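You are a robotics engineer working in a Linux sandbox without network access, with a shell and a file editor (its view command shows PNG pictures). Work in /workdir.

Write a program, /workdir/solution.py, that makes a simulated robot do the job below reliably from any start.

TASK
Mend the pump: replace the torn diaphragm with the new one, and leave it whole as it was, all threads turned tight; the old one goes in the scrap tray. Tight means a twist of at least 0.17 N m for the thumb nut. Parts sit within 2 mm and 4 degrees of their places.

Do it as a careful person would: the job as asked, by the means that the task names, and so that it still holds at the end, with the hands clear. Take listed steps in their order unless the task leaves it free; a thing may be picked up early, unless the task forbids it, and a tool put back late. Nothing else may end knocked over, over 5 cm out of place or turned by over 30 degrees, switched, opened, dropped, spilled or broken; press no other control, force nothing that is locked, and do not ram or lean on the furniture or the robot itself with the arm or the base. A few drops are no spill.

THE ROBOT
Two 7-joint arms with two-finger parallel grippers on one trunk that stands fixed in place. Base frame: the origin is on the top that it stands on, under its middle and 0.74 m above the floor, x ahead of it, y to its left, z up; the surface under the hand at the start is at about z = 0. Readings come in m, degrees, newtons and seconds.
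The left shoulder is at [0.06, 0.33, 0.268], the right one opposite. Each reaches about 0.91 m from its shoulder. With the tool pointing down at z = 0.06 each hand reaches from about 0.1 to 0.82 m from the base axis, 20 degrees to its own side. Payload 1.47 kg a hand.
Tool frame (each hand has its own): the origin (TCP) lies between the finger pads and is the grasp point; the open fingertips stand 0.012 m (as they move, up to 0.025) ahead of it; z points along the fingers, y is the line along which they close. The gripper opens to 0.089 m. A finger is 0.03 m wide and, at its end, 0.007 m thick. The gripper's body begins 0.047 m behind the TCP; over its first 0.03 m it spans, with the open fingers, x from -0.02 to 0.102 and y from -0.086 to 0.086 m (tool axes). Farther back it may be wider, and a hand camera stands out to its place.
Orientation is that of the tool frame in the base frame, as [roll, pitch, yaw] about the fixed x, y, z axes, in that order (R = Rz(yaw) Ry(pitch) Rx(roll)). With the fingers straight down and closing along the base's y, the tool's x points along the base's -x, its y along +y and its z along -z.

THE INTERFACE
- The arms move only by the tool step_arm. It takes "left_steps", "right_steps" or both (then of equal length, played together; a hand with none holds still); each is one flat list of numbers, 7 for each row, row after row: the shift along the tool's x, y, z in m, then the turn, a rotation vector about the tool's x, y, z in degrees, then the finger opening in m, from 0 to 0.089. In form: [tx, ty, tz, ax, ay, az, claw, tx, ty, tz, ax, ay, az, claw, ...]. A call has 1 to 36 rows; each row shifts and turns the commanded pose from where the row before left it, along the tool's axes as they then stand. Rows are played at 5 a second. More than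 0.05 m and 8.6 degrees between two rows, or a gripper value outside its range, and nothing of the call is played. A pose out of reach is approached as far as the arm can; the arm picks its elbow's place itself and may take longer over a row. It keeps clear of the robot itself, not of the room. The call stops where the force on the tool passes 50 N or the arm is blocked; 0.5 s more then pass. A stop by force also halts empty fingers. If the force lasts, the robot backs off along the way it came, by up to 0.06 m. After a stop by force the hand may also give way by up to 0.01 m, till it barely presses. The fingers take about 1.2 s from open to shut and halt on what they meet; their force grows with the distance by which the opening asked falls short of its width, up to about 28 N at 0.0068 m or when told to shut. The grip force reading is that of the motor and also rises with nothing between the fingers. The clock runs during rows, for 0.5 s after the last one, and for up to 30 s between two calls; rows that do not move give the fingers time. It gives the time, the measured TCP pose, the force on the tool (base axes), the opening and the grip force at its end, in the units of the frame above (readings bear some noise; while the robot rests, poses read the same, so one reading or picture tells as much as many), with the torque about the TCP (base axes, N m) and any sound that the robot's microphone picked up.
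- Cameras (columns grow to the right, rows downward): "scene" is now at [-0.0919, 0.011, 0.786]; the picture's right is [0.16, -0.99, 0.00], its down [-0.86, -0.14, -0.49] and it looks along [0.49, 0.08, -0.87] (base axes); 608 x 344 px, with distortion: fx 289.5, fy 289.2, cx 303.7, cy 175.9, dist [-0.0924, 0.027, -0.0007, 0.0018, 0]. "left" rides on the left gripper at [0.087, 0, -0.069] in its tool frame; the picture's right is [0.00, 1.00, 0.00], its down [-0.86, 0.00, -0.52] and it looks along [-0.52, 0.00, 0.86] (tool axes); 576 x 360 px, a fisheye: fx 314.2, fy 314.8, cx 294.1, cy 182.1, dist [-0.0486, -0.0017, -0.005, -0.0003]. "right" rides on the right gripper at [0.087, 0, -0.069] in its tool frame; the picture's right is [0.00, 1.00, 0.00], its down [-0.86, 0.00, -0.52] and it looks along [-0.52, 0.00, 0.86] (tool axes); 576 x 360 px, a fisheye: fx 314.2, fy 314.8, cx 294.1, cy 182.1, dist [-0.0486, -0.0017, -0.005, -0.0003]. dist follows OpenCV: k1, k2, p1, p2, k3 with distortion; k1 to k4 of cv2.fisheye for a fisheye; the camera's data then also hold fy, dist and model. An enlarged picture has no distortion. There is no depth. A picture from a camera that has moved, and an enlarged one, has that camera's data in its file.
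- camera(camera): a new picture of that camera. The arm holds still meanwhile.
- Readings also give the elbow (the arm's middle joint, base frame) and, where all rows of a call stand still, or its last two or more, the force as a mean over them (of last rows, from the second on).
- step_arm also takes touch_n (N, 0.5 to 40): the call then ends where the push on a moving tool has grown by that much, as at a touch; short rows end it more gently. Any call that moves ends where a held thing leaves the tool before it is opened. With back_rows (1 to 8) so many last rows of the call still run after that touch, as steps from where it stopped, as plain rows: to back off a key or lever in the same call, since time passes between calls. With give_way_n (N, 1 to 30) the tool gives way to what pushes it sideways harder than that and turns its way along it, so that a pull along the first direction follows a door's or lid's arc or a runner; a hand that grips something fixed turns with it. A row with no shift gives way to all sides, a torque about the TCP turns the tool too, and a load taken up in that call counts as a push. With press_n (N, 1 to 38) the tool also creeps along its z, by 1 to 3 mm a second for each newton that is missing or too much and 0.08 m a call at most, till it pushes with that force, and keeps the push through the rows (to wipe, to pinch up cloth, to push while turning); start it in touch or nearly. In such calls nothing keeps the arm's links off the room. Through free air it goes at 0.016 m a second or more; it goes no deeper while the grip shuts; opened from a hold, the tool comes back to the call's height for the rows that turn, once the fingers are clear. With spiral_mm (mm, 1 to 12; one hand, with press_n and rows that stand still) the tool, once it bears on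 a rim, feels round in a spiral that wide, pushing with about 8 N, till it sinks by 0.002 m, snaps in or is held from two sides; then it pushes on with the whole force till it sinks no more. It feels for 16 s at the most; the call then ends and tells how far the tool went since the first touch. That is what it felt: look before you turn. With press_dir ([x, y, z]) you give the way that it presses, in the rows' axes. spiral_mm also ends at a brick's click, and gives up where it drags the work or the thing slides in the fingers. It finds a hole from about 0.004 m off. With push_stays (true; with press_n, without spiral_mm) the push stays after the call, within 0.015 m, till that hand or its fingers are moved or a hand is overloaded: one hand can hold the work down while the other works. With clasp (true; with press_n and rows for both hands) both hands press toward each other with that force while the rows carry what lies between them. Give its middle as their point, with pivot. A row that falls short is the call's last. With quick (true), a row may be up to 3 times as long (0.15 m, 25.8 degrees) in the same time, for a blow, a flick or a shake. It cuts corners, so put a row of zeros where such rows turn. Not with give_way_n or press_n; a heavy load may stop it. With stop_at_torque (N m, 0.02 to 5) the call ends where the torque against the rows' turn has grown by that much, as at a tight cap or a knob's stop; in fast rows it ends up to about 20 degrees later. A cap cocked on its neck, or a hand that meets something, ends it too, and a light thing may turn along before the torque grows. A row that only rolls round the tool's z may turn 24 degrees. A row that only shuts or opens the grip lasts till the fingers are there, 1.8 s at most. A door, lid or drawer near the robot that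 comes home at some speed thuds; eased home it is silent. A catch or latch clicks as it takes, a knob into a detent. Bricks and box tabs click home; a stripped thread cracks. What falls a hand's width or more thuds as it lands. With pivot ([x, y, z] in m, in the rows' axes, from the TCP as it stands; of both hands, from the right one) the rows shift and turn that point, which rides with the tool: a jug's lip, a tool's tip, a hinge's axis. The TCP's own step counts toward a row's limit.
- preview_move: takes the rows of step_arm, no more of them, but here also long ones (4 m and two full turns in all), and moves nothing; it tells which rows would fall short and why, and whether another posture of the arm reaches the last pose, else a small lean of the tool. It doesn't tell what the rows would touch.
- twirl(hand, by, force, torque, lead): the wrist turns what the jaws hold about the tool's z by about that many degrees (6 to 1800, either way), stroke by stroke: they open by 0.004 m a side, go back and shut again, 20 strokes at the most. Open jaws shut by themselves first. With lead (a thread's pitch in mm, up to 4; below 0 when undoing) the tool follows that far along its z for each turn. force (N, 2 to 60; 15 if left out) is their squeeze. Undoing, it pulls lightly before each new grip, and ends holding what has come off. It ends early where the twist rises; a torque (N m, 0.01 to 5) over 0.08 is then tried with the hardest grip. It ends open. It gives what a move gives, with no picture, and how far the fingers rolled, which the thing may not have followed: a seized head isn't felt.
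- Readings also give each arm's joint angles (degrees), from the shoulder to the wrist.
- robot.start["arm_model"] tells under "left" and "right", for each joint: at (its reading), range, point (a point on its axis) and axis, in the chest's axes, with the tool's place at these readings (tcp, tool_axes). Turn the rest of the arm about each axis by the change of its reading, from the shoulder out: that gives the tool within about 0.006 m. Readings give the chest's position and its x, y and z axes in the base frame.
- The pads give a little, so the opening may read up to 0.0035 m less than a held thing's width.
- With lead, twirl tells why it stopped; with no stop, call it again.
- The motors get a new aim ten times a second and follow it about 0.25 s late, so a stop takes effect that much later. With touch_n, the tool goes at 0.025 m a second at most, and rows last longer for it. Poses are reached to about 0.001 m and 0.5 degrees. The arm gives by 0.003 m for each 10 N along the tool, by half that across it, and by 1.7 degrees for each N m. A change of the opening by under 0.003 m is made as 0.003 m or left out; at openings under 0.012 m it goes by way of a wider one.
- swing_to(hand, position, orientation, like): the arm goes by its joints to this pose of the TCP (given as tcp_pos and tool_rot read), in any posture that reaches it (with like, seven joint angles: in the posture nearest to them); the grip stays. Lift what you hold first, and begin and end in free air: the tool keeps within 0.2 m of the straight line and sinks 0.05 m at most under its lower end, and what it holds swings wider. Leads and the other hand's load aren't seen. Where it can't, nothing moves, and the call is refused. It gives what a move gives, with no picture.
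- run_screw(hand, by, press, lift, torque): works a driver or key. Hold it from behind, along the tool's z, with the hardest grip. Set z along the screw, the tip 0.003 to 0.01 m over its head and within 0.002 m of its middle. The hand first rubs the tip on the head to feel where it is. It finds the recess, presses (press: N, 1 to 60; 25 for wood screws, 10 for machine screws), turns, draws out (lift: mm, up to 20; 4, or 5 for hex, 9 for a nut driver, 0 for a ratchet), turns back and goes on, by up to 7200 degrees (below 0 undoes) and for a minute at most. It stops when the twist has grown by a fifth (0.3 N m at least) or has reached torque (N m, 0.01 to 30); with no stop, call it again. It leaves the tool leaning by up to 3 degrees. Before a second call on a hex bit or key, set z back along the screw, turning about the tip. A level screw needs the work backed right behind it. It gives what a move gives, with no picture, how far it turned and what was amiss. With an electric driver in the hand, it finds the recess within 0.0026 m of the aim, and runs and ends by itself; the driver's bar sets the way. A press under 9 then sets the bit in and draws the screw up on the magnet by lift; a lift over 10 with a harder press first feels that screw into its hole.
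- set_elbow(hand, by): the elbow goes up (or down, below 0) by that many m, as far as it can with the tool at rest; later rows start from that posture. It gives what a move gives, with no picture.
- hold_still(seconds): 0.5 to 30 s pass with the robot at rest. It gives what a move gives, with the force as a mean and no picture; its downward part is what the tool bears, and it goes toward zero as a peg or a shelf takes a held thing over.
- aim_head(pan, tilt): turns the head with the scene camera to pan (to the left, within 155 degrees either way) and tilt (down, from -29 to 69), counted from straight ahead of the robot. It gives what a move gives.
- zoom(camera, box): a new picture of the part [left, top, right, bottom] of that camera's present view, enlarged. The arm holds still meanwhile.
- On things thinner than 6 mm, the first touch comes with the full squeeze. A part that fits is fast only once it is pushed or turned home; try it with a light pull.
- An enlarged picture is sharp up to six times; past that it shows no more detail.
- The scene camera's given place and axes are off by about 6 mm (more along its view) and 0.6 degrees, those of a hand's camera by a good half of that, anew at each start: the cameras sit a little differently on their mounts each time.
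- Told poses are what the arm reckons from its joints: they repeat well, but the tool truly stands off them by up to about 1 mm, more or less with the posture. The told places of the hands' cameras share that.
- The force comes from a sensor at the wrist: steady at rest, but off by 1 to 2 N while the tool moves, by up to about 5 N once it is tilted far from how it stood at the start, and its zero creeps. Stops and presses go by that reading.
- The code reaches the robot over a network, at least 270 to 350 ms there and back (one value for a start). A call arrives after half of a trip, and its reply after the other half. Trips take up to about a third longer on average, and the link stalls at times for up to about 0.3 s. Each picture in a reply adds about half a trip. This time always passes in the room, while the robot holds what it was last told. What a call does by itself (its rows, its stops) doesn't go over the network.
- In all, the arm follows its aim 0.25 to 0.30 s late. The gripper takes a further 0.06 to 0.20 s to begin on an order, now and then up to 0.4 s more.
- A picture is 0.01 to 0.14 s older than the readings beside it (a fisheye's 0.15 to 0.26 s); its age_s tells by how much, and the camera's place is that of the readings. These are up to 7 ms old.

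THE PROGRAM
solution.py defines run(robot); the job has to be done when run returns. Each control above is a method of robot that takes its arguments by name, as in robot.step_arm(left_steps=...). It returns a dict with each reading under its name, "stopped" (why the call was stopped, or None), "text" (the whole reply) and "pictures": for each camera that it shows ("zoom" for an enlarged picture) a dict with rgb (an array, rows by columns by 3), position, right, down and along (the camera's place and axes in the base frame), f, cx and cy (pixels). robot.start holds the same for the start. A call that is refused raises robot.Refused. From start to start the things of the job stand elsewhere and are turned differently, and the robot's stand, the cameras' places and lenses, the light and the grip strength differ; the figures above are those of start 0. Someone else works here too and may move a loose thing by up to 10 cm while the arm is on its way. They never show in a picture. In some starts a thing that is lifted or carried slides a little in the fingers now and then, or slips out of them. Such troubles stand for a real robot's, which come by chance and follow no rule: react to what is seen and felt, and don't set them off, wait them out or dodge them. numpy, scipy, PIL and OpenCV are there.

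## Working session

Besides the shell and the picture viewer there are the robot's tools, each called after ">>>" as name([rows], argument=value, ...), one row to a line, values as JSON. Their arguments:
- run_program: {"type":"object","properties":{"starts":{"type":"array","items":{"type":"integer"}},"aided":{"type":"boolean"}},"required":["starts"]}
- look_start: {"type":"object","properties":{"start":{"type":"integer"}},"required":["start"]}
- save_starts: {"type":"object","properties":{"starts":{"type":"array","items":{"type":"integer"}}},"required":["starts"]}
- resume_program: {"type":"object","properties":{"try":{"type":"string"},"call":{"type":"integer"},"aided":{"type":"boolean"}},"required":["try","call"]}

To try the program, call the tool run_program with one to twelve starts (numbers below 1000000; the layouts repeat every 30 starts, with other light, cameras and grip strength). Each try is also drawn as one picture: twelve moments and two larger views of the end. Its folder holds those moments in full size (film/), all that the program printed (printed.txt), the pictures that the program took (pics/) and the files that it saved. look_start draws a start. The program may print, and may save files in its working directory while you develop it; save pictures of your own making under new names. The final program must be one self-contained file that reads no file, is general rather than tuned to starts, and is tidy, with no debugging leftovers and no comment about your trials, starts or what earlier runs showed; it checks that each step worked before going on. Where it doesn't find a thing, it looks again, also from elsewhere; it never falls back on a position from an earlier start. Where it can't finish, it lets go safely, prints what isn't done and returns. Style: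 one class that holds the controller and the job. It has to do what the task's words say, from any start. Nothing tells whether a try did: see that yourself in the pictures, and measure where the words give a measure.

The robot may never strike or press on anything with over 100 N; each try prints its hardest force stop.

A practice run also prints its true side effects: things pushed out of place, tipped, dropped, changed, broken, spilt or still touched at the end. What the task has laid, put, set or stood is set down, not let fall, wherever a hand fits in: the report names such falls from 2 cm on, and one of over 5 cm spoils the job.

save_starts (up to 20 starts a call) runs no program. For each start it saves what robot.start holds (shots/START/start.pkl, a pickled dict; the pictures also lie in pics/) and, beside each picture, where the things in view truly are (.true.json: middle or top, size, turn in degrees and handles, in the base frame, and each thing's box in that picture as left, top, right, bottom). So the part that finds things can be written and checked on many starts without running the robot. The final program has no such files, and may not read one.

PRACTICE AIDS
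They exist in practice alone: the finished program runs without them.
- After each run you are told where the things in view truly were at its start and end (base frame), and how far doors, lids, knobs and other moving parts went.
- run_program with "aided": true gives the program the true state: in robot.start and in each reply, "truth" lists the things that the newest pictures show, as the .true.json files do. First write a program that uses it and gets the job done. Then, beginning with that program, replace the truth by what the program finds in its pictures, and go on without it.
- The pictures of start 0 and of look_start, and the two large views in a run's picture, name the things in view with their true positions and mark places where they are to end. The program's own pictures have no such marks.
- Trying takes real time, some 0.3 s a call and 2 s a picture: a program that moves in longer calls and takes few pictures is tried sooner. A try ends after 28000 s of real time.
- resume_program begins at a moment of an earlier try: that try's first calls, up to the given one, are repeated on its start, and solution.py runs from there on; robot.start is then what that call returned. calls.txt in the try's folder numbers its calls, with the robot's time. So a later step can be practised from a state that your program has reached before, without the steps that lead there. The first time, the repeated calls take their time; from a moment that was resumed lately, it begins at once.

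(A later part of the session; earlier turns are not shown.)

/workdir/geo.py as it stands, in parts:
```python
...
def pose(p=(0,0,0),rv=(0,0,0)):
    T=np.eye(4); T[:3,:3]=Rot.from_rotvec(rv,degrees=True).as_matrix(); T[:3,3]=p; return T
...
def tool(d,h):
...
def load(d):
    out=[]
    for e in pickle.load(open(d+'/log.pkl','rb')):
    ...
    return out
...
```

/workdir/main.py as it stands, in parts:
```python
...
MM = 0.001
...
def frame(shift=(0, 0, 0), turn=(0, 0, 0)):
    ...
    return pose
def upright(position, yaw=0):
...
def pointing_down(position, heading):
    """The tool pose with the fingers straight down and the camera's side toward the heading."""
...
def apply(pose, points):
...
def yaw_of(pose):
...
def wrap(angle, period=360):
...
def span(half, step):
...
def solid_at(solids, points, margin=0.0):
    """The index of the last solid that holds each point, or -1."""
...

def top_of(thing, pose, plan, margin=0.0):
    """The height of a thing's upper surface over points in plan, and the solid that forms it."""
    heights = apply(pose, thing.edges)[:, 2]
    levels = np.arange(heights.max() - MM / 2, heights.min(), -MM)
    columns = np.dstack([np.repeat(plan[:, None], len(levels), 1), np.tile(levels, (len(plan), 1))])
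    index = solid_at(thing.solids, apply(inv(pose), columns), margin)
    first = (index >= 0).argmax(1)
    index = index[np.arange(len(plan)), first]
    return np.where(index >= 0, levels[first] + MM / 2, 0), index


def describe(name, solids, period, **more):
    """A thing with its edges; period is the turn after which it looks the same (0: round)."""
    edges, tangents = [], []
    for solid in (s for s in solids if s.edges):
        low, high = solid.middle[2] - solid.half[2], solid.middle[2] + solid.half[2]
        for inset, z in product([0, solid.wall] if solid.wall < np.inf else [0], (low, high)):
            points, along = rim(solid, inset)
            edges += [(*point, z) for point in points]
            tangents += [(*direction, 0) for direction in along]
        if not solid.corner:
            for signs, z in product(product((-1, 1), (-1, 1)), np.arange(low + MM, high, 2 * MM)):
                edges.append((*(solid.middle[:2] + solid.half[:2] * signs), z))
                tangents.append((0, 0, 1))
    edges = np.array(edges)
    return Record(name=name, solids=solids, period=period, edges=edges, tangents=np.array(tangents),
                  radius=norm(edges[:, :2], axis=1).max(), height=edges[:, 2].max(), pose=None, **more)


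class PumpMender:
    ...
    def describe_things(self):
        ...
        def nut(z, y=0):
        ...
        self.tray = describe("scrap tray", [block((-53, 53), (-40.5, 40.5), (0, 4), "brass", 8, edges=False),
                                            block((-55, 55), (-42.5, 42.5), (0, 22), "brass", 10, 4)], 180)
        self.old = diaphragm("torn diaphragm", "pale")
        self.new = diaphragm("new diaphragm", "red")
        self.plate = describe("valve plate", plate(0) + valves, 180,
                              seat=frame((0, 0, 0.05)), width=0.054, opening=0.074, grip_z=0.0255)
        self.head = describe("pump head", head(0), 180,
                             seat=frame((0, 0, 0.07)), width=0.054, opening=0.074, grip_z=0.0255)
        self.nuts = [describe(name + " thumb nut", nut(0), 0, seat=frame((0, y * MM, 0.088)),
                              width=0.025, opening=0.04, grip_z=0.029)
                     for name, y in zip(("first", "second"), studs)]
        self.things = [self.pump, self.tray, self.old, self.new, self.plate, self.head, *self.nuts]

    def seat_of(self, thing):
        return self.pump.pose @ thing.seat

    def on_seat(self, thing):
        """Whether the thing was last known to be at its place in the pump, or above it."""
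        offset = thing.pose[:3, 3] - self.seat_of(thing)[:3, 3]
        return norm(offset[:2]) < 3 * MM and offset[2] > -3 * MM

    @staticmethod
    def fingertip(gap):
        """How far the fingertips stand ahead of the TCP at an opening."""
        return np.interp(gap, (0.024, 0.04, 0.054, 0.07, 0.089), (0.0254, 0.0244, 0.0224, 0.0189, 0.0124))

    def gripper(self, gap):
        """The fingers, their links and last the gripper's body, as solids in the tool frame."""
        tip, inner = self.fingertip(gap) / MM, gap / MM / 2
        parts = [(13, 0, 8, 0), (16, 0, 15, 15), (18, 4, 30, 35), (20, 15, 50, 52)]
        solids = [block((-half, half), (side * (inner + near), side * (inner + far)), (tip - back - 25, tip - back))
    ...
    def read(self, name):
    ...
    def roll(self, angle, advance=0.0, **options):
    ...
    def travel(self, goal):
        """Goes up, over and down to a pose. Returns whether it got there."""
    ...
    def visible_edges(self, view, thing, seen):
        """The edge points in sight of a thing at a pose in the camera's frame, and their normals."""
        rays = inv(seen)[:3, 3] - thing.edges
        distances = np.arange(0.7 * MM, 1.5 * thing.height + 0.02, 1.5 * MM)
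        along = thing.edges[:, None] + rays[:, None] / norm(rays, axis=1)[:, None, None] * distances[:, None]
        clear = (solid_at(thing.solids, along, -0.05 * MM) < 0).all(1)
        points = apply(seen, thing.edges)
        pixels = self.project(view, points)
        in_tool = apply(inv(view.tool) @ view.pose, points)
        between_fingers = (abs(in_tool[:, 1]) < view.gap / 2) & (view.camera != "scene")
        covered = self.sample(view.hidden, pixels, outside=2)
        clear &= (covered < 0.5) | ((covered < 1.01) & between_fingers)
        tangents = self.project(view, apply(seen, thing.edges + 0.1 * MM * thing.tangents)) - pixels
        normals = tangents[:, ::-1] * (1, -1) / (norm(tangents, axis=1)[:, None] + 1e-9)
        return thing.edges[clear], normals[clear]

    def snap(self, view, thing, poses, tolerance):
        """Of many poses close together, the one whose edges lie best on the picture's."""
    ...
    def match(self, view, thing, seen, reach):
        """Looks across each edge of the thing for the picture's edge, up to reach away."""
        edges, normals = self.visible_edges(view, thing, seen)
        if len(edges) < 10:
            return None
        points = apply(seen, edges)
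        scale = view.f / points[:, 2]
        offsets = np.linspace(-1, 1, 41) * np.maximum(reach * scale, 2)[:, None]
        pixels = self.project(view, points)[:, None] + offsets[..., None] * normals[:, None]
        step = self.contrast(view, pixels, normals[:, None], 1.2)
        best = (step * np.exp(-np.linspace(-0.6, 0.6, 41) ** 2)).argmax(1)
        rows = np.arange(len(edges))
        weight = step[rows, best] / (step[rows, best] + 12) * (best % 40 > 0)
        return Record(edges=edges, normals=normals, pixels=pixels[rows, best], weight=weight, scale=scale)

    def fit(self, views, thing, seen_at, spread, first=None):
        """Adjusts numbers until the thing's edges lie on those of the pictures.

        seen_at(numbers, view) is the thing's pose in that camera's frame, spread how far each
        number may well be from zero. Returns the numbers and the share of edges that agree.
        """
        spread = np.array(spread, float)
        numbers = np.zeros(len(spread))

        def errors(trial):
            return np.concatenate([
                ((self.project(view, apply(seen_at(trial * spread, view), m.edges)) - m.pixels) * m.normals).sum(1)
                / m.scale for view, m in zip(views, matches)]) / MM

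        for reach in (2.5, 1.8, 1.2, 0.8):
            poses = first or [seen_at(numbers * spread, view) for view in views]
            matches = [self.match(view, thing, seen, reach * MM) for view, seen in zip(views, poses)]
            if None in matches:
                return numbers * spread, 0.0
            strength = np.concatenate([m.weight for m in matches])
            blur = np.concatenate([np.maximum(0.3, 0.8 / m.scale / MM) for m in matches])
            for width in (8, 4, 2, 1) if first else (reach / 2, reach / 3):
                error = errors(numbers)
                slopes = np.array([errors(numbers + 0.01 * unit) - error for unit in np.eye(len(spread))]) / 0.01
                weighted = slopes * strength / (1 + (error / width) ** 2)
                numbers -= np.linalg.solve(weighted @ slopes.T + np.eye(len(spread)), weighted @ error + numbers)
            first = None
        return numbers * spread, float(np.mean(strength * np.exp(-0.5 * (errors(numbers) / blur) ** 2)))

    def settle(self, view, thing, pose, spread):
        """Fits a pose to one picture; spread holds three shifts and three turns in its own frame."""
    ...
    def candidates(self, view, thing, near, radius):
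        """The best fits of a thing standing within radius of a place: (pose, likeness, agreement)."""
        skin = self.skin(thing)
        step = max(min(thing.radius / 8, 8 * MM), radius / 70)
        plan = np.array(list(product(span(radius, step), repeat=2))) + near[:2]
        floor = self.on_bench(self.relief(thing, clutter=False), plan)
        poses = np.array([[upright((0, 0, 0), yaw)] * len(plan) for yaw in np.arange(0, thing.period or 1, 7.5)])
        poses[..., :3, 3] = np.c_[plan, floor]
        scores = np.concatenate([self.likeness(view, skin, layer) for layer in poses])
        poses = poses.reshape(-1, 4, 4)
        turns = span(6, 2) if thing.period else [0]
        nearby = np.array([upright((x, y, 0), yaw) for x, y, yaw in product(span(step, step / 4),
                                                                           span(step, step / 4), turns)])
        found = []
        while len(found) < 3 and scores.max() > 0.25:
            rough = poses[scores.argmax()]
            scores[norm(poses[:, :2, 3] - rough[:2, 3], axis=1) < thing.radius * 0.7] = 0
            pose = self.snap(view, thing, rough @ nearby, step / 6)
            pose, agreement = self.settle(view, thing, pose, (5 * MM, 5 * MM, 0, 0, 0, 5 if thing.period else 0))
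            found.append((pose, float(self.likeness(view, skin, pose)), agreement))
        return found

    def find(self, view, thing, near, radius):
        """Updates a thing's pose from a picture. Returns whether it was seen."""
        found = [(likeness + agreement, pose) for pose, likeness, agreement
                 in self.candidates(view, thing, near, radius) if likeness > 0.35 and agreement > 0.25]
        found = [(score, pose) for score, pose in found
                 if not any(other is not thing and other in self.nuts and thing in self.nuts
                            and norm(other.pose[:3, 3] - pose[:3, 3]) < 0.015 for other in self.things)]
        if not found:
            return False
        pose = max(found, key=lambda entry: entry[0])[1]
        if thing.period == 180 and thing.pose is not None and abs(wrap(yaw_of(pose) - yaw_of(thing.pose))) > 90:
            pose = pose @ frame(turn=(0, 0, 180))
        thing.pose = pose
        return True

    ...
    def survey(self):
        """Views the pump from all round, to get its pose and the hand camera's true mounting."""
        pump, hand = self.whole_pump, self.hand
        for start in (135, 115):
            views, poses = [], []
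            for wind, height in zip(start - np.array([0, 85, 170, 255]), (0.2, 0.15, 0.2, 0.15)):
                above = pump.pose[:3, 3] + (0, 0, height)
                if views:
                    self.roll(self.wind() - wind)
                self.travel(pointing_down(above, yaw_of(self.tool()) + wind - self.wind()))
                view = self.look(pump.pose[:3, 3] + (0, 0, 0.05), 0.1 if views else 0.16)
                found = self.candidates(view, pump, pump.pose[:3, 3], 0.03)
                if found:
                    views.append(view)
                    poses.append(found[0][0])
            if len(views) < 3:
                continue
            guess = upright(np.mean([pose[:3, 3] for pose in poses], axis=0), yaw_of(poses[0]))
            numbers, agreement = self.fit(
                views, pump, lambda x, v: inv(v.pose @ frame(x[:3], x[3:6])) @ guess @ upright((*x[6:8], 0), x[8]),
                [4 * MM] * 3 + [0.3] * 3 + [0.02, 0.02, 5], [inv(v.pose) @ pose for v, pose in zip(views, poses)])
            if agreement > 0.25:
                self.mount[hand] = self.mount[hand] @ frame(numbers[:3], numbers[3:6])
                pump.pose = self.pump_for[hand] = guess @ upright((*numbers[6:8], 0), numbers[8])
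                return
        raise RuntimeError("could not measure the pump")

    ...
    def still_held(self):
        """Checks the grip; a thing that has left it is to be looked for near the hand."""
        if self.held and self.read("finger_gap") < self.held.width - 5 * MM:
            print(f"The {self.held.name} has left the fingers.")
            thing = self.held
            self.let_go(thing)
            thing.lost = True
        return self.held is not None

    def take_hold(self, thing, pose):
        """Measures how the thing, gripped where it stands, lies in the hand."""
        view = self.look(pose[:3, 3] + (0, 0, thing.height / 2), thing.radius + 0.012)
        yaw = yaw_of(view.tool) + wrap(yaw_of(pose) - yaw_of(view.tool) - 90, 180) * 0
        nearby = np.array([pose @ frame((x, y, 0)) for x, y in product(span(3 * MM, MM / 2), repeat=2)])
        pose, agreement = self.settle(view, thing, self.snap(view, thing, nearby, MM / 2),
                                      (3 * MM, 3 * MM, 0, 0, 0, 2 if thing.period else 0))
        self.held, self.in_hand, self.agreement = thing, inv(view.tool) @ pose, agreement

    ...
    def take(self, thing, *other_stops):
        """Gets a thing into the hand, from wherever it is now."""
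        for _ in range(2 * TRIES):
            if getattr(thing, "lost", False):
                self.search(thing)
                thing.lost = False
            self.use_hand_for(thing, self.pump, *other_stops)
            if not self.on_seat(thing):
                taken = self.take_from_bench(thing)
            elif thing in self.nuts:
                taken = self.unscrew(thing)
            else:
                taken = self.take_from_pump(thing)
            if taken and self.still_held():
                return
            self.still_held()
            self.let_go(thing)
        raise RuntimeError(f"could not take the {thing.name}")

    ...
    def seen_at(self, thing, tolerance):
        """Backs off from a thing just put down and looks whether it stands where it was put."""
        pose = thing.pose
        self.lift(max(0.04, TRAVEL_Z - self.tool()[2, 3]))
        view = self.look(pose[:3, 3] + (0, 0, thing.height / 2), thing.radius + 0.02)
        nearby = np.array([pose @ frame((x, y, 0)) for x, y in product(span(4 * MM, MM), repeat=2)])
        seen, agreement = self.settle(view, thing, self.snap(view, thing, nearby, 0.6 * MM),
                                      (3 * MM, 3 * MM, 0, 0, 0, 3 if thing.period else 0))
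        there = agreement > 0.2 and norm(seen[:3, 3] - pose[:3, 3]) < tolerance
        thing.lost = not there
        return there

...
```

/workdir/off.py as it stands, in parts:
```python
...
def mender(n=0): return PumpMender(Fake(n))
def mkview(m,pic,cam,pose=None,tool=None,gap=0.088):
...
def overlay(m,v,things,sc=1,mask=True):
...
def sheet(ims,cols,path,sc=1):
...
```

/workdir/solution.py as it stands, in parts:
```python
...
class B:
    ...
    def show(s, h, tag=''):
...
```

```bash
cd /workdir; cat > o2.py <<'E'
from off import *
import geo
L=geo.load('runs/013_start25')
m=mender(25); ims=[]
for h in('right','left'):
    m.hand=h
    V=[];P=[]
    for e in [e for e in L if e['cam']==h]:
        T=geo.tool(e['read'],h); v=mkview(m,e['pic'],h,T@m.mount[h],T); t0=time.time()
        c=m.candidates(v,m.whole_pump,np.array([.31,-.02,0]),0.03); print(h,'%.1fs'%(time.time()-t0),[(p[:2,3],round(yaw_of(p),1),round(l,2),round(a,2)) for p,l,a in c])
        V.append(v);P.append(c[0][0])
    for sel in([0,3,4,7],[1,2,5,6],range(8)):
        views=[V[i] for i in sel];poses=[P[i] for i in sel]
        guess = upright(np.mean([pose[:3, 3] for pose in poses], axis=0), yaw_of(poses[0])); t0=time.time()
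        f=lambda x, v: inv(v.pose @ frame(x[:3], x[3:6])) @ guess @ upright((*x[6:8], 0), x[8])
        x,a=m.fit(views,m.whole_pump,f,[4 * MM] * 3 + [0.3] * 3 + [0.02, 0.02, 5], [inv(v.pose) @ pose for v, pose in zip(views, poses)])
        p=guess @ upright((*x[6:8], 0), x[8]); print('  ',x[:3]*1e3,x[3:6],p[:2,3],yaw_of(p),a,time.time()-t0)
    for v in V: v.pose=v.pose@frame(x[:3],x[3:6])
    pickle.dump((V,p),open(f'surv_{h}.pkl','wb'))
    if h=='right': sheet([overlay(m,V[i],[(m.whole_pump,p)],1.5) for i in(1,3,5,7)],2,'pics/b.png')
E
python3 o2.py
```

```text
right 1.8s [(array([ 0.3018, -0.0317]), np.float64(0.1), 0.69, 0.49)]
right 1.7s [(array([ 0.3011, -0.0315]), np.float64(0.0), 0.62, 0.4)]
right 1.7s [(array([ 0.2962, -0.0339]), np.float64(0.4), 0.78, 0.51)]
right 1.7s [(array([ 0.2964, -0.0339]), np.float64(0.2), 0.73, 0.41)]
right 1.6s [(array([ 0.3193, -0.0429]), np.float64(119.2), 0.28, 0.21)]
right 1.6s [(array([ 0.2944, -0.0285]), np.float64(0.2), 0.54, 0.38)]
right 1.6s [(array([ 0.301, -0.027]), np.float64(0.2), 0.63, 0.5)]
right 1.6s [(array([ 0.3009, -0.0272]), np.float64(0.2), 0.57, 0.41)]
   [ 1.2837 -2.5781 -5.1761] [-0.0159  0.1152  0.0651] [ 0.2979 -0.0301] 0.2906298735558289 0.6340220839735611 4.788524866104126
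   [ 1.4844 -2.6985 -5.1111] [-0.0901  0.0974  0.0273] [ 0.2978 -0.0301] 0.3300458843176851 0.6614292878526918 4.8961615562438965
   [ 1.3208 -2.6964 -5.1553] [-0.071   0.1251  0.0283] [ 0.2978 -0.0301] 0.33798701076776305 0.6410270309225718 9.999212265014648
left 1.7s [(array([ 0.3005, -0.0341]), np.float64(-0.2), 0.7, 0.6)]
left 1.7s [(array([ 0.3002, -0.0341]), np.float64(-0.1), 0.68, 0.59)]
left 1.7s [(array([ 0.3019, -0.0276]), np.float64(0.0), 0.61, 0.59)]
left 1.7s [(array([ 0.3021, -0.0279]), np.float64(-0.1), 0.67, 0.54)]
left 1.8s [(array([ 0.2958, -0.0257]), np.float64(-0.1), 0.32, 0.67)]
left 1.8s [(array([ 0.2959, -0.0258]), np.float64(-0.1), 0.63, 0.63)]
left 1.9s [(array([ 0.2948, -0.0335]), np.float64(-0.3), 0.79, 0.62)]
left 1.9s [(array([ 0.2947, -0.0334]), np.float64(-0.3), 0.76, 0.58)]
   [ 3.9023 -0.777  -0.6666] [0.3514 0.0791 0.0014] [ 0.298  -0.0299] -0.15167082076223348 0.6229080439451067 5.1959192752838135
   [ 3.9487 -1.0331 -0.6577] [ 0.2818  0.0381 -0.0247] [ 0.2979 -0.0299] -0.1307679254381882 0.6248379281138332 5.263846158981323
   [ 3.93   -0.9404 -0.6522] [ 0.3074  0.0578 -0.0143] [ 0.298  -0.0299] -0.13931727633437244 0.6222028175763534 10.994786024093628
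```

View /workdir/pics/b.png

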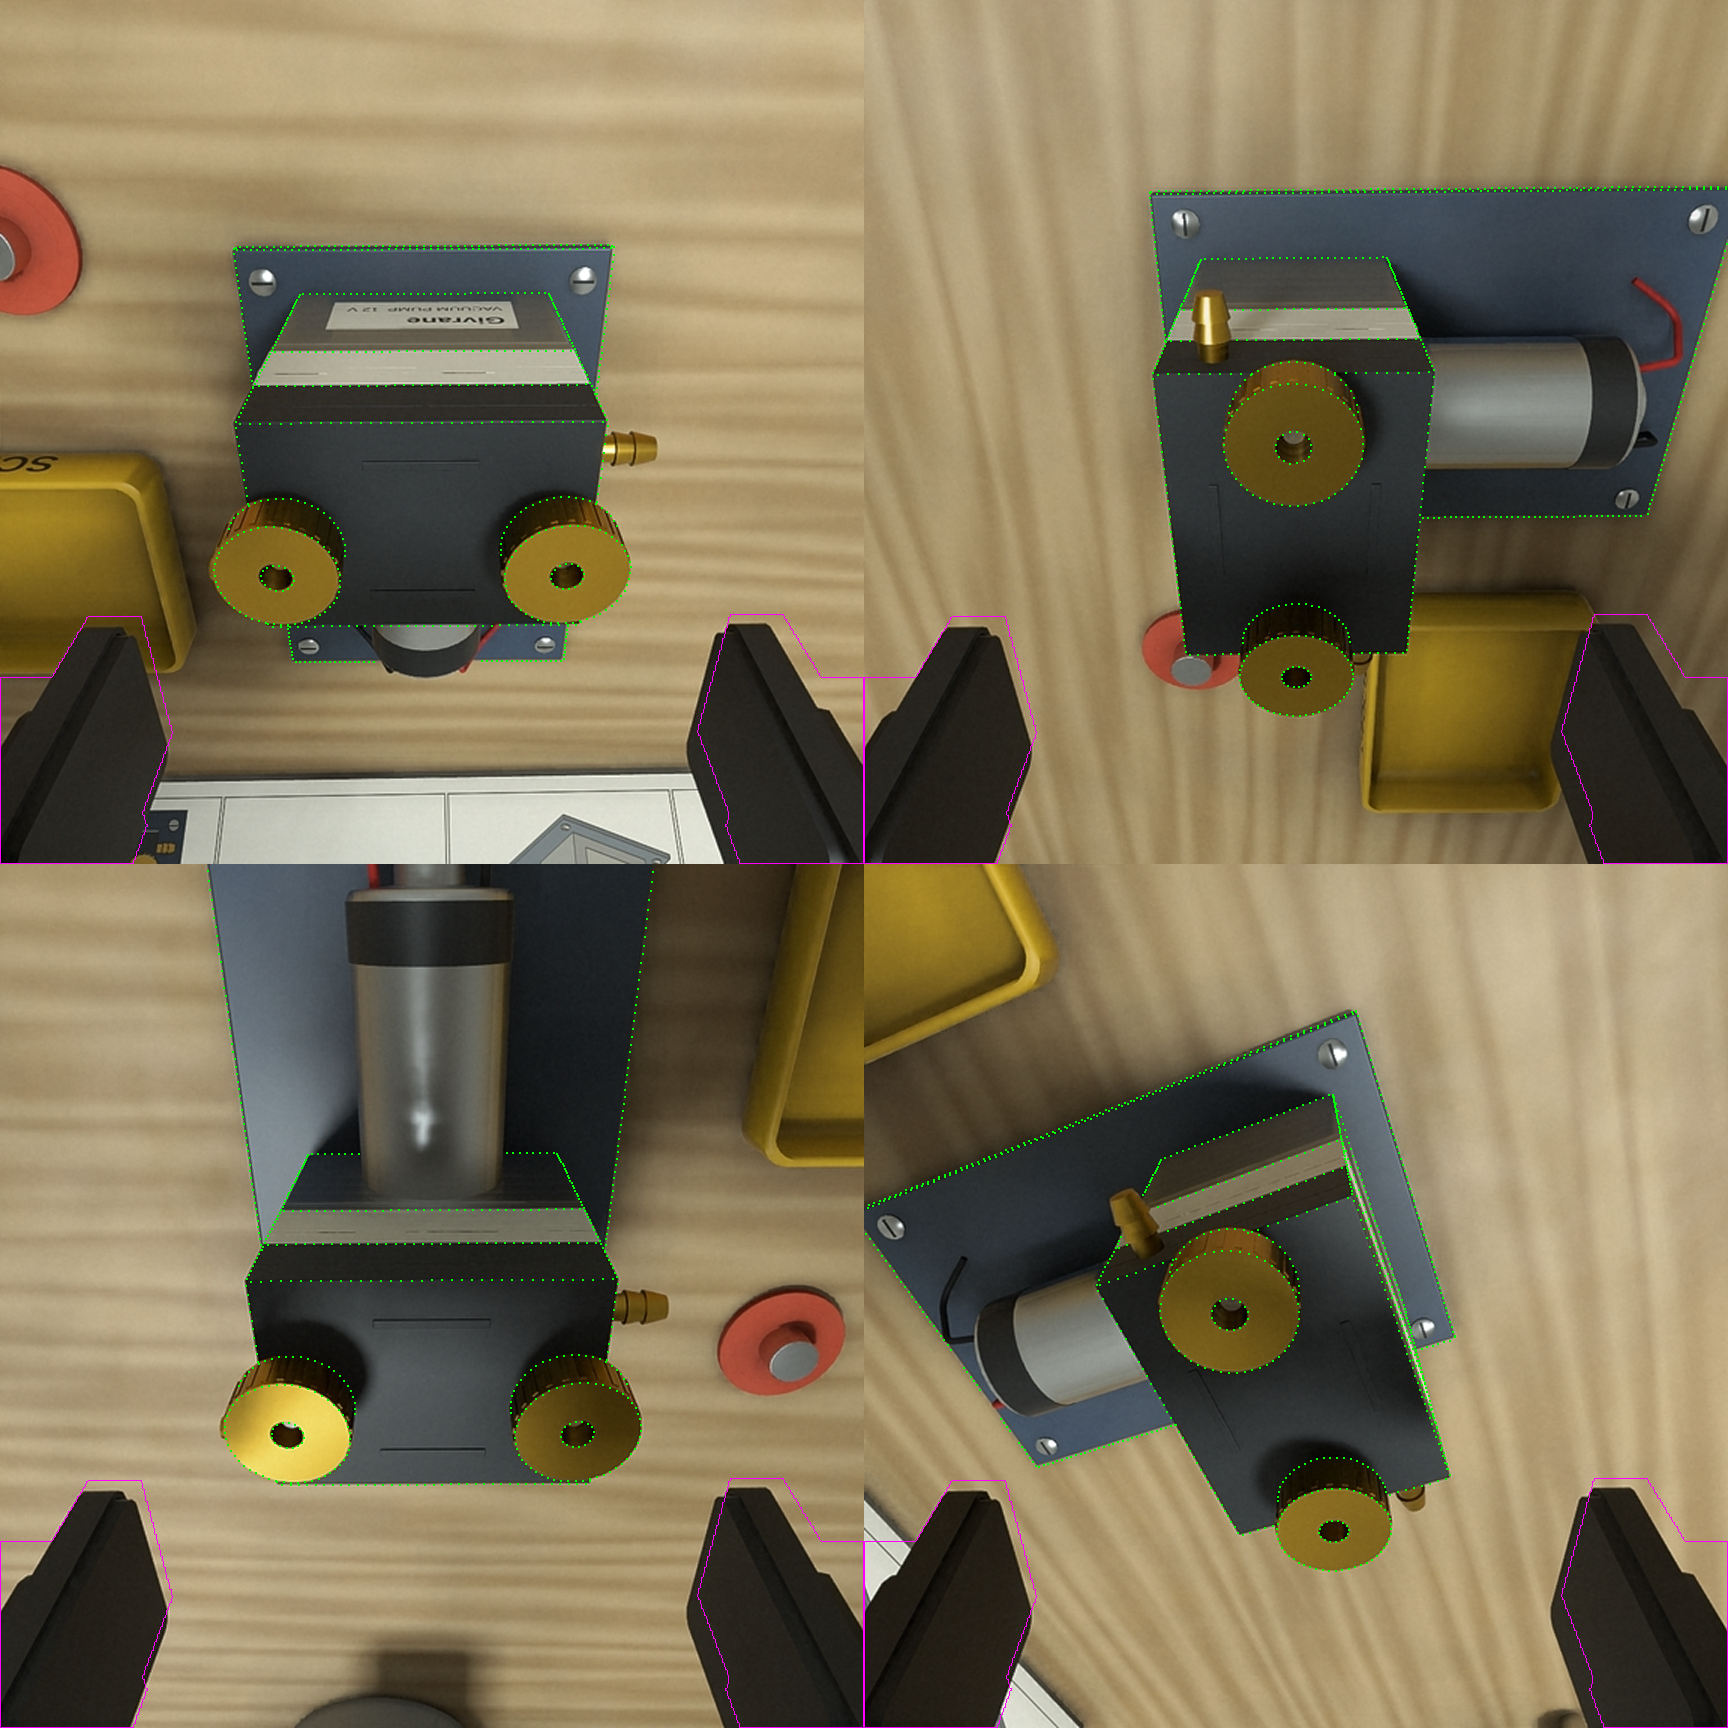

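```bash
cd /workdir; python3 - <<'E'
import re
s=open('main.py').read()
old=s[s.index("        rays = inv(seen)[:3, 3] - thing.edges\n"):s.index("        points = apply(seen, thing.edges)\n")]
new='''        clear = ~shadowed(thing.solids, thing.edges, inv(seen)[:3, 3])
'''
s=s.replace(old,new)
s=s.replace('''def top_of(''','''def shadowed(solids, points, eye):
    """Which points have one of the solids between them and the eye."""
    hidden = np.zeros(len(points), bool)
    rays = eye - points + 1e-9
    for solid in solids:
        walls = np.array([(solid.middle + side * solid.half - points) / rays for side in (-1, 1)])
        enter, leave = np.maximum(walls.min(0).max(1), 0), walls.max(0).min(1)
        hit = (leave > enter) & ~hidden
        shares = np.linspace(enter[hit], leave[hit], 14, axis=1)[:, 1:-1, None]
        hidden[hit] = (solid_at([solid], points[hit, None] + shares * rays[hit, None], -0.05 * MM) == 0).any(1)
    return hidden


def top_of(''')
old=s[s.index("        for start in (135, 115):\n"):s.index("            guess = upright(np.mean(")]
new='''        for start in (135, 115):
            views, poses = [], []
            for wind, height in zip(start - np.array([0, 85, 170, 255]), (0.2, 0.15, 0.2, 0.15)):
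                if views:
                    self.roll(self.wind() - wind)
                heading = yaw_of(self.tool()) + wind - self.wind()
                self.travel(pointing_down(pump.pose[:3, 3] + (0, 0, height), heading))
                view = self.look(pump.pose[:3, 3] + (0, 0, 0.05), 0.1 if views else 0.16)
                pose, agreement = self.home_in(view, pump, pump.pose, 0.03, depth=4 * MM)
                if agreement > 0.4:
                    views.append(view)
                    poses.append(pose)
            if len(views) < 3:
                continue
'''
s=s.replace(old,new)
s=s.replace('''    @staticmethod
    def skin(thing):''','''    def home_in(self, view, thing, pose, reach, depth=0.0):
        """Finds an upright thing by its edges within reach of a pose; depth frees its height."""
        step = max(reach / 12, MM / 2)
        turns = span(6, 2) if thing.period == 180 else [0]
        nearby = np.array([upright((x, y, 0), yaw) for x, y, yaw
                           in product(span(reach, step), span(reach, step), turns)])
        pose = self.snap(view, thing, pose @ nearby, 0.7 * step)
        return self.settle(view, thing, pose, (5 * MM, 5 * MM, depth, 0, 0, 5 if thing.period else 0))

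    @staticmethod
    def skin(thing):''')
old=s[s.index("        turns = span(6, 2) if thing.period else [0]\n        nearby = np.array([upright((x, y, 0), yaw) for x, y, yaw in product(span(step"):s.index("        found = []\n        while")]
s=s.replace(old,'')
old=s[s.index("            pose = self.snap(view, thing, rough @ nearby"):s.index("            found.append((pose, float(")]
s=s.replace(old,"            pose, agreement = self.home_in(view, thing, rough, 1.5 * step)\n")
s=s.replace("turns = span(6, 2) if thing.period == 180 else [0]","turns = span(5, 2.5) if thing.period else [0]")
old=s[s.index("        yaw = yaw_of(view.tool) + wrap("):s.index("        self.held, self.in_hand, self.agreement")]
s=s.replace(old,"        pose, agreement = self.home_in(view, thing, pose, 3 * MM)\n")
old=s[s.index("        nearby = np.array([pose @ frame((x, y, 0)) for x, y in product(span(4 * MM"):s.index("        there = agreement")]
s=s.replace(old,"        seen, agreement = self.home_in(view, thing, pose, 4 * MM)\n")
s=s.replace("np.maximum(reach * scale, 2)","np.maximum(reach * scale, 3)").replace("np.maximum(0.3, 0.8 / m.scale / MM)","np.maximum(0.25, 0.6 / m.scale / MM)")
s=s.replace('''        found = [(score, pose) for score, pose in found
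                 if not any(other is not thing and other in self.nuts and thing in self.nuts
                            and norm(other.pose[:3, 3] - pose[:3, 3]) < 0.015 for other in self.things)]
''','''        twins = [nut for nut in self.nuts if nut is not thing and thing.threaded]
        found = [(score, pose) for score, pose in found
                 if all(norm(twin.pose[:3, 3] - pose[:3, 3]) > 0.015 for twin in twins)]
''')
s=s.replace("def describe(name, solids, period, **more):","def describe(name, solids, period, threaded=False, **more):").replace("pose=None, **more)","threaded=threaded,\n                  pose=None, lost=False, **more)")
s=s.replace('nut(0), 0, seat=','nut(0), 0, True, seat=').replace("elif thing in self.nuts:","elif thing.threaded:").replace('getattr(thing, "lost", False)','thing.lost')
open('main.py','w').write(s)
E
cat > dev/trace.py <<'E'


def _trace():
    import pickle, sys, time
    np.set_printoptions(precision=4, suppress=True, linewidth=250)
    C = PumpMender
    LOG = []
    N = [0]
    def short(T): return '(%.1f %.1f %.1f y%.1f t%.1f)' % (*(T[:3, 3] * 1e3), yaw_of(T), np.degrees(np.arccos(min(1, abs(T[2, 2])))))
    def chain():
        f = sys._getframe(2); names = []
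        while f and len(names) < 9:
            if f.f_code.co_name not in ('play', 'call', 'f', 'g', 'run', '<module>', '_real_run'): names.append(f.f_code.co_name)
            if f.f_code.co_name == 'run': break
            f = f.f_back
        return '<'.join(names[:3])
    class Spy:
        def __init__(s, robot): s._r = robot; s.start = robot.start; s.Refused = robot.Refused; s.truth = None; s.pic = None
        def __getattr__(s, name):
            def f(**k):
                N[0] += 1
                r = getattr(s._r, name)(**k)
                if name == 'zoom': s.truth = r.get('truth'); s.pic = r['pictures']['zoom']['rgb']
                if name == 'preview_move' and 'short' in r['text']: print('   preview:', r['text'][:200].replace('\n', ' '))
                return r
            return f
    init = C.__init__
    def __init__(self, robot): init(self, Spy(robot))
    C.__init__ = __init__
    call = C.call
    def f(self, control, **k):
        st = call(self, control, **k); r = self.state; h = self.hand
        if control != 'hold_still':
            more = [l for l in r['text'].split('\n') if not l.startswith(('left_', 'right_', 'chest', 'head', 'clock', 'stopped'))]
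            print('%3d %6.1f %s %s %s F%s Tz%.2f g%.1f/%.0f w%.0f %s %s %s' % (N[0], r['clock'], h[0], chain(), short(self.tool()), r[h + '_wrist_force'], r[h + '_wrist_torque'][2], r[h + '_finger_gap'] * 1e3, r[h + '_grasp_force'], self.wind(), {a: b for a, b in k.items() if 'steps' not in a} or '', ('STOP ' + st[:150]) if st else '', ' | '.join(more)[:250]))
        return st
    C.call = f
    look = C.look
    def g(self, *a, **k):
        v = look(self, *a, **k); v.n = N[0]
        tr = [t for t in self.robot.truth or [] if 'centre' in t and any(w in t['name'] for w in ('thumb', 'diaph', 'valve', 'pump head', 'scrap'))]
        LOG.append(dict(n=N[0], who=chain(), args=a, png=cv2.imencode('.png', self.robot.pic)[1], truth=tr, colour=dict(self.bench_colour), hand=self.hand,
                        view={x: getattr(v, x) for x in ('camera', 'pose', 'tool', 'gap', 'f', 'centre')},
                        poses={t.name: t.pose for t in self.things + [self.whole_pump]}, held=self.held and self.held.name, in_hand=self.in_hand))
        print('%3d look %s' % (N[0], chain()), ' '.join('%s(%d %d %d y%d t%d)' % (t['name'][:9].replace(' ', '_'), *np.rint(np.array(t['centre']) * 1e3), t['yaw'], t['tilt']) for t in tr if norm(np.array(t['centre'][:2]) - a[0][:2]) < a[1] + 0.01 and t['name'] != 'valve'))
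        return v
    C.look = g
    def wrap_(name, show):
        real = getattr(C, name)
        def f(self, *a, **k):
            t0 = time.process_time(); r = real(self, *a, **k); print('      %s %s [%.1fs]' % (name, show(self, r, *a), time.process_time() - t0)); return r
        setattr(C, name, f)
    wrap_('settle', lambda s, r, v, t, p, *_: '%s %s -> %s a=%.2f' % (t.name, short(p), short(r[0]), r[1]))
    wrap_('candidates', lambda s, r, v, t, *_: t.name + ' ' + ' '.join('%s l=%.2f a=%.2f' % (short(p), l, a) for p, l, a in r))
    wrap_('take_hold', lambda s, r, *_: 'in_hand ' + short(s.in_hand))
    wrap_('check_hold', lambda s, r, *_: '%s in_hand %s a=%.2f' % (r, short(s.in_hand), s.agreement))
    wrap_('survey', lambda s, r: 'pump ' + short(s.whole_pump.pose) + ' mount %s' % (s.mount[s.hand][:3, 3] * 1e3))
    wrap_('free_place', lambda s, r, *_: short(r))
    wrap_('lower_onto', lambda s, r, *_: '%.1f mm' % (r * 1e3))
    real_run = C.run
    def f(self):
        try: real_run(self)
        finally: pickle.dump(dict(looks=LOG, clutter=self.clutter), open('log.pkl', 'wb'))
    C.run = f


_trace()
E
cat > build.sh <<'E'
#!/bin/sh
cat main.py dev/trace.py > solution.py
E
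chmod +x build.sh
sed -i 's/c=m.candidates.*$/p,a=m.home_in(v,m.whole_pump,upright((.315,-.02,0),1),0.03,depth=4*MM); print(h,"%.1fs"%(time.time()-t0),p[:3,3],round(yaw_of(p),1),round(a,2)); c=[(p,a)]/' o2.py; python3 o2.py; python3 o1.py | head -8
```

```text
right 0.4s [ 0.3027 -0.0319 -0.0029] 0.2 0.58
right 0.2s [ 0.3025 -0.032  -0.0032] 0.2 0.6
right 0.3s [ 0.2959 -0.0347 -0.0032] 0.4 0.6
right 0.2s [ 0.2962 -0.0349 -0.0032] 0.5 0.55
right 0.2s [ 0.2931 -0.0282 -0.0029] 0.4 0.66
right 0.2s [ 0.2931 -0.0284 -0.0031] 0.4 0.63
right 0.4s [ 0.3012 -0.0263 -0.0028] 0.2 0.54
right 0.4s [ 0.301  -0.0262 -0.0032] 0.2 0.5
   [ 1.267  -4.1181 -2.5664] [-0.0021  0.1237  0.0658] [ 0.2979 -0.0301] 0.2940034454854362 0.5561805564978534 0.21292757987976074
   [ 1.4797 -4.2931 -2.4997] [-0.0924  0.0981  0.0272] [ 0.2978 -0.0301] 0.3335529912263064 0.5851800815163745 0.21280503273010254
   [ 1.3144 -4.2719 -2.5517] [-0.0686  0.1289  0.0242] [ 0.2978 -0.0301] 0.34578286238154926 0.5565043647635588 0.4288623332977295
left 0.3s [ 0.3004 -0.0341  0.0001] -0.2 0.51
left 0.2s [ 0.3    -0.0341  0.0003] -0.1 0.52
left 0.2s [ 0.3018 -0.0277  0.0004] -0.0 0.49
left 0.3s [ 0.3021 -0.0281  0.0005] -0.2 0.48
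left 0.2s [ 0.2958 -0.0257 -0.0002] -0.1 0.59
left 0.2s [ 0.296  -0.0258  0.0002] -0.1 0.58
left 0.4s [ 0.2948 -0.0334  0.0003] -0.3 0.56
left 0.3s [ 0.2946 -0.0332  0.0007] -0.3 0.55
   [ 3.9086 -0.6368 -0.8987] [0.3523 0.0773 0.0009] [ 0.298  -0.0299] -0.15552215643781162 0.5456282583584707 0.20456480979919434
   [ 3.9372 -0.875  -0.9372] [ 0.281   0.0409 -0.023 ] [ 0.2979 -0.0299] -0.1287930751024542 0.5491038828063969 0.20618629455566406
   [ 3.9259 -0.7954 -0.9119] [ 0.3058  0.0589 -0.0128] [ 0.298  -0.0299] -0.13882305157597535 0.5440774003772466 0.41382527351379395
0 pump 2.3s [5 y-0 0.70 0.55] [209 y-89 0.39 0.19] [86 y70 0.21 0.16] | scra 0.8s [6 y72 0.95 0.35] [63 y74 0.47 0.20] [32 y8 0.62 0.16] | new  0.1s [3 y0 0.88 0.61] [13 y0 0.22 0.23] [15 y0 0.25 0.17]
1 pump 2.4s [1 y0 0.68 0.55] [306 y-12 0.39 0.18] [99 y60 0.31 0.16] | scra 0.9s [4 y90 0.87 0.33] [30 y30 0.72 0.13] [25 y24 0.62 0.16] | new  0.2s [3 y0 0.87 0.60] [18 y0 0.28 0.21] [13 y0 0.34 0.19]
2 pump 2.4s [10 y-0 0.66 0.53] [282 y-9 0.47 0.15] [85 y102 0.20 0.17] | scra 0.9s [9 y21 0.99 0.33] [78 y74 0.31 0.16] [32 y89 0.51 0.20] | new  0.2s [11 y0 0.82 0.57] [20 y0 0.20 0.21] [18 y0 0.27 0.22]
3 pump 2.5s [11 y0 0.60 0.57] [211 y-90 0.36 0.27] [124 y55 0.31 0.15] | scra 0.9s [10 y89 0.87 0.33] [22 y25 0.69 0.15] [59 y107 0.36 0.16] | new  0.2s [11 y0 0.81 0.57] [11 y0 0.78 0.53] [4 y0 0.26 0.19]
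4 pump 2.4s [8 y-0 0.66 0.55] [306 y-13 0.42 0.17] [87 y90 0.20 0.23] | scra 0.9s [8 y74 0.96 0.38] [27 y31 0.59 0.16] [63 y111 0.21 0.18] | new  0.2s [7 y0 0.77 0.60] [9 y0 0.27 0.24] [17 y0 0.29 0.17]
5 pump 2.6s [6 y-0 0.62 0.53] [259 y-12 0.44 0.17] [98 y95 0.28 0.16] | scra 0.9s [4 y168 0.97 0.33] [57 y24 0.41 0.16] [35 y171 0.58 0.20] | new  0.2s [6 y0 0.76 0.57] [20 y0 0.20 0.26] [14 y0 0.15 0.23]
6 pump 2.4s [20 y1 0.65 0.52] [266 y-14 0.39 0.16] [89 y60 0.33 0.15] | scra 0.8s [20 y89 0.79 0.33] [24 y3 0.61 0.16] [83 y130 0.25 0.18] | new  0.2s [19 y0 0.85 0.64] [6 y0 0.32 0.21] [10 y0 0.27 0.22]
7 pump 2.3s [8 y1 0.65 0.58] [303 y-0 0.37 0.17] [130 y130 0.31 0.15] | scra 0.9s [7 y91 0.76 0.29] [32 y38 0.60 0.14] [63 y128 0.31 0.16] | new  0.2s [8 y0 0.86 0.63] [11 y0 0.25 0.23] [20 y0 0.23 0.19]
```

```bash
cd /workdir; python3 - <<'E'
s=open('main.py').read()
s=s.replace("guess = upright(np.mean([pose[:3, 3] for pose in poses], axis=0), yaw_of(poses[0]))","guess = upright((*np.mean([pose[:2, 3] for pose in poses], axis=0), 0), yaw_of(poses[0]))")
open('main.py','w').write(s)
E
./build.sh; python3 -c "import solution"
```

```text
(no output)
```

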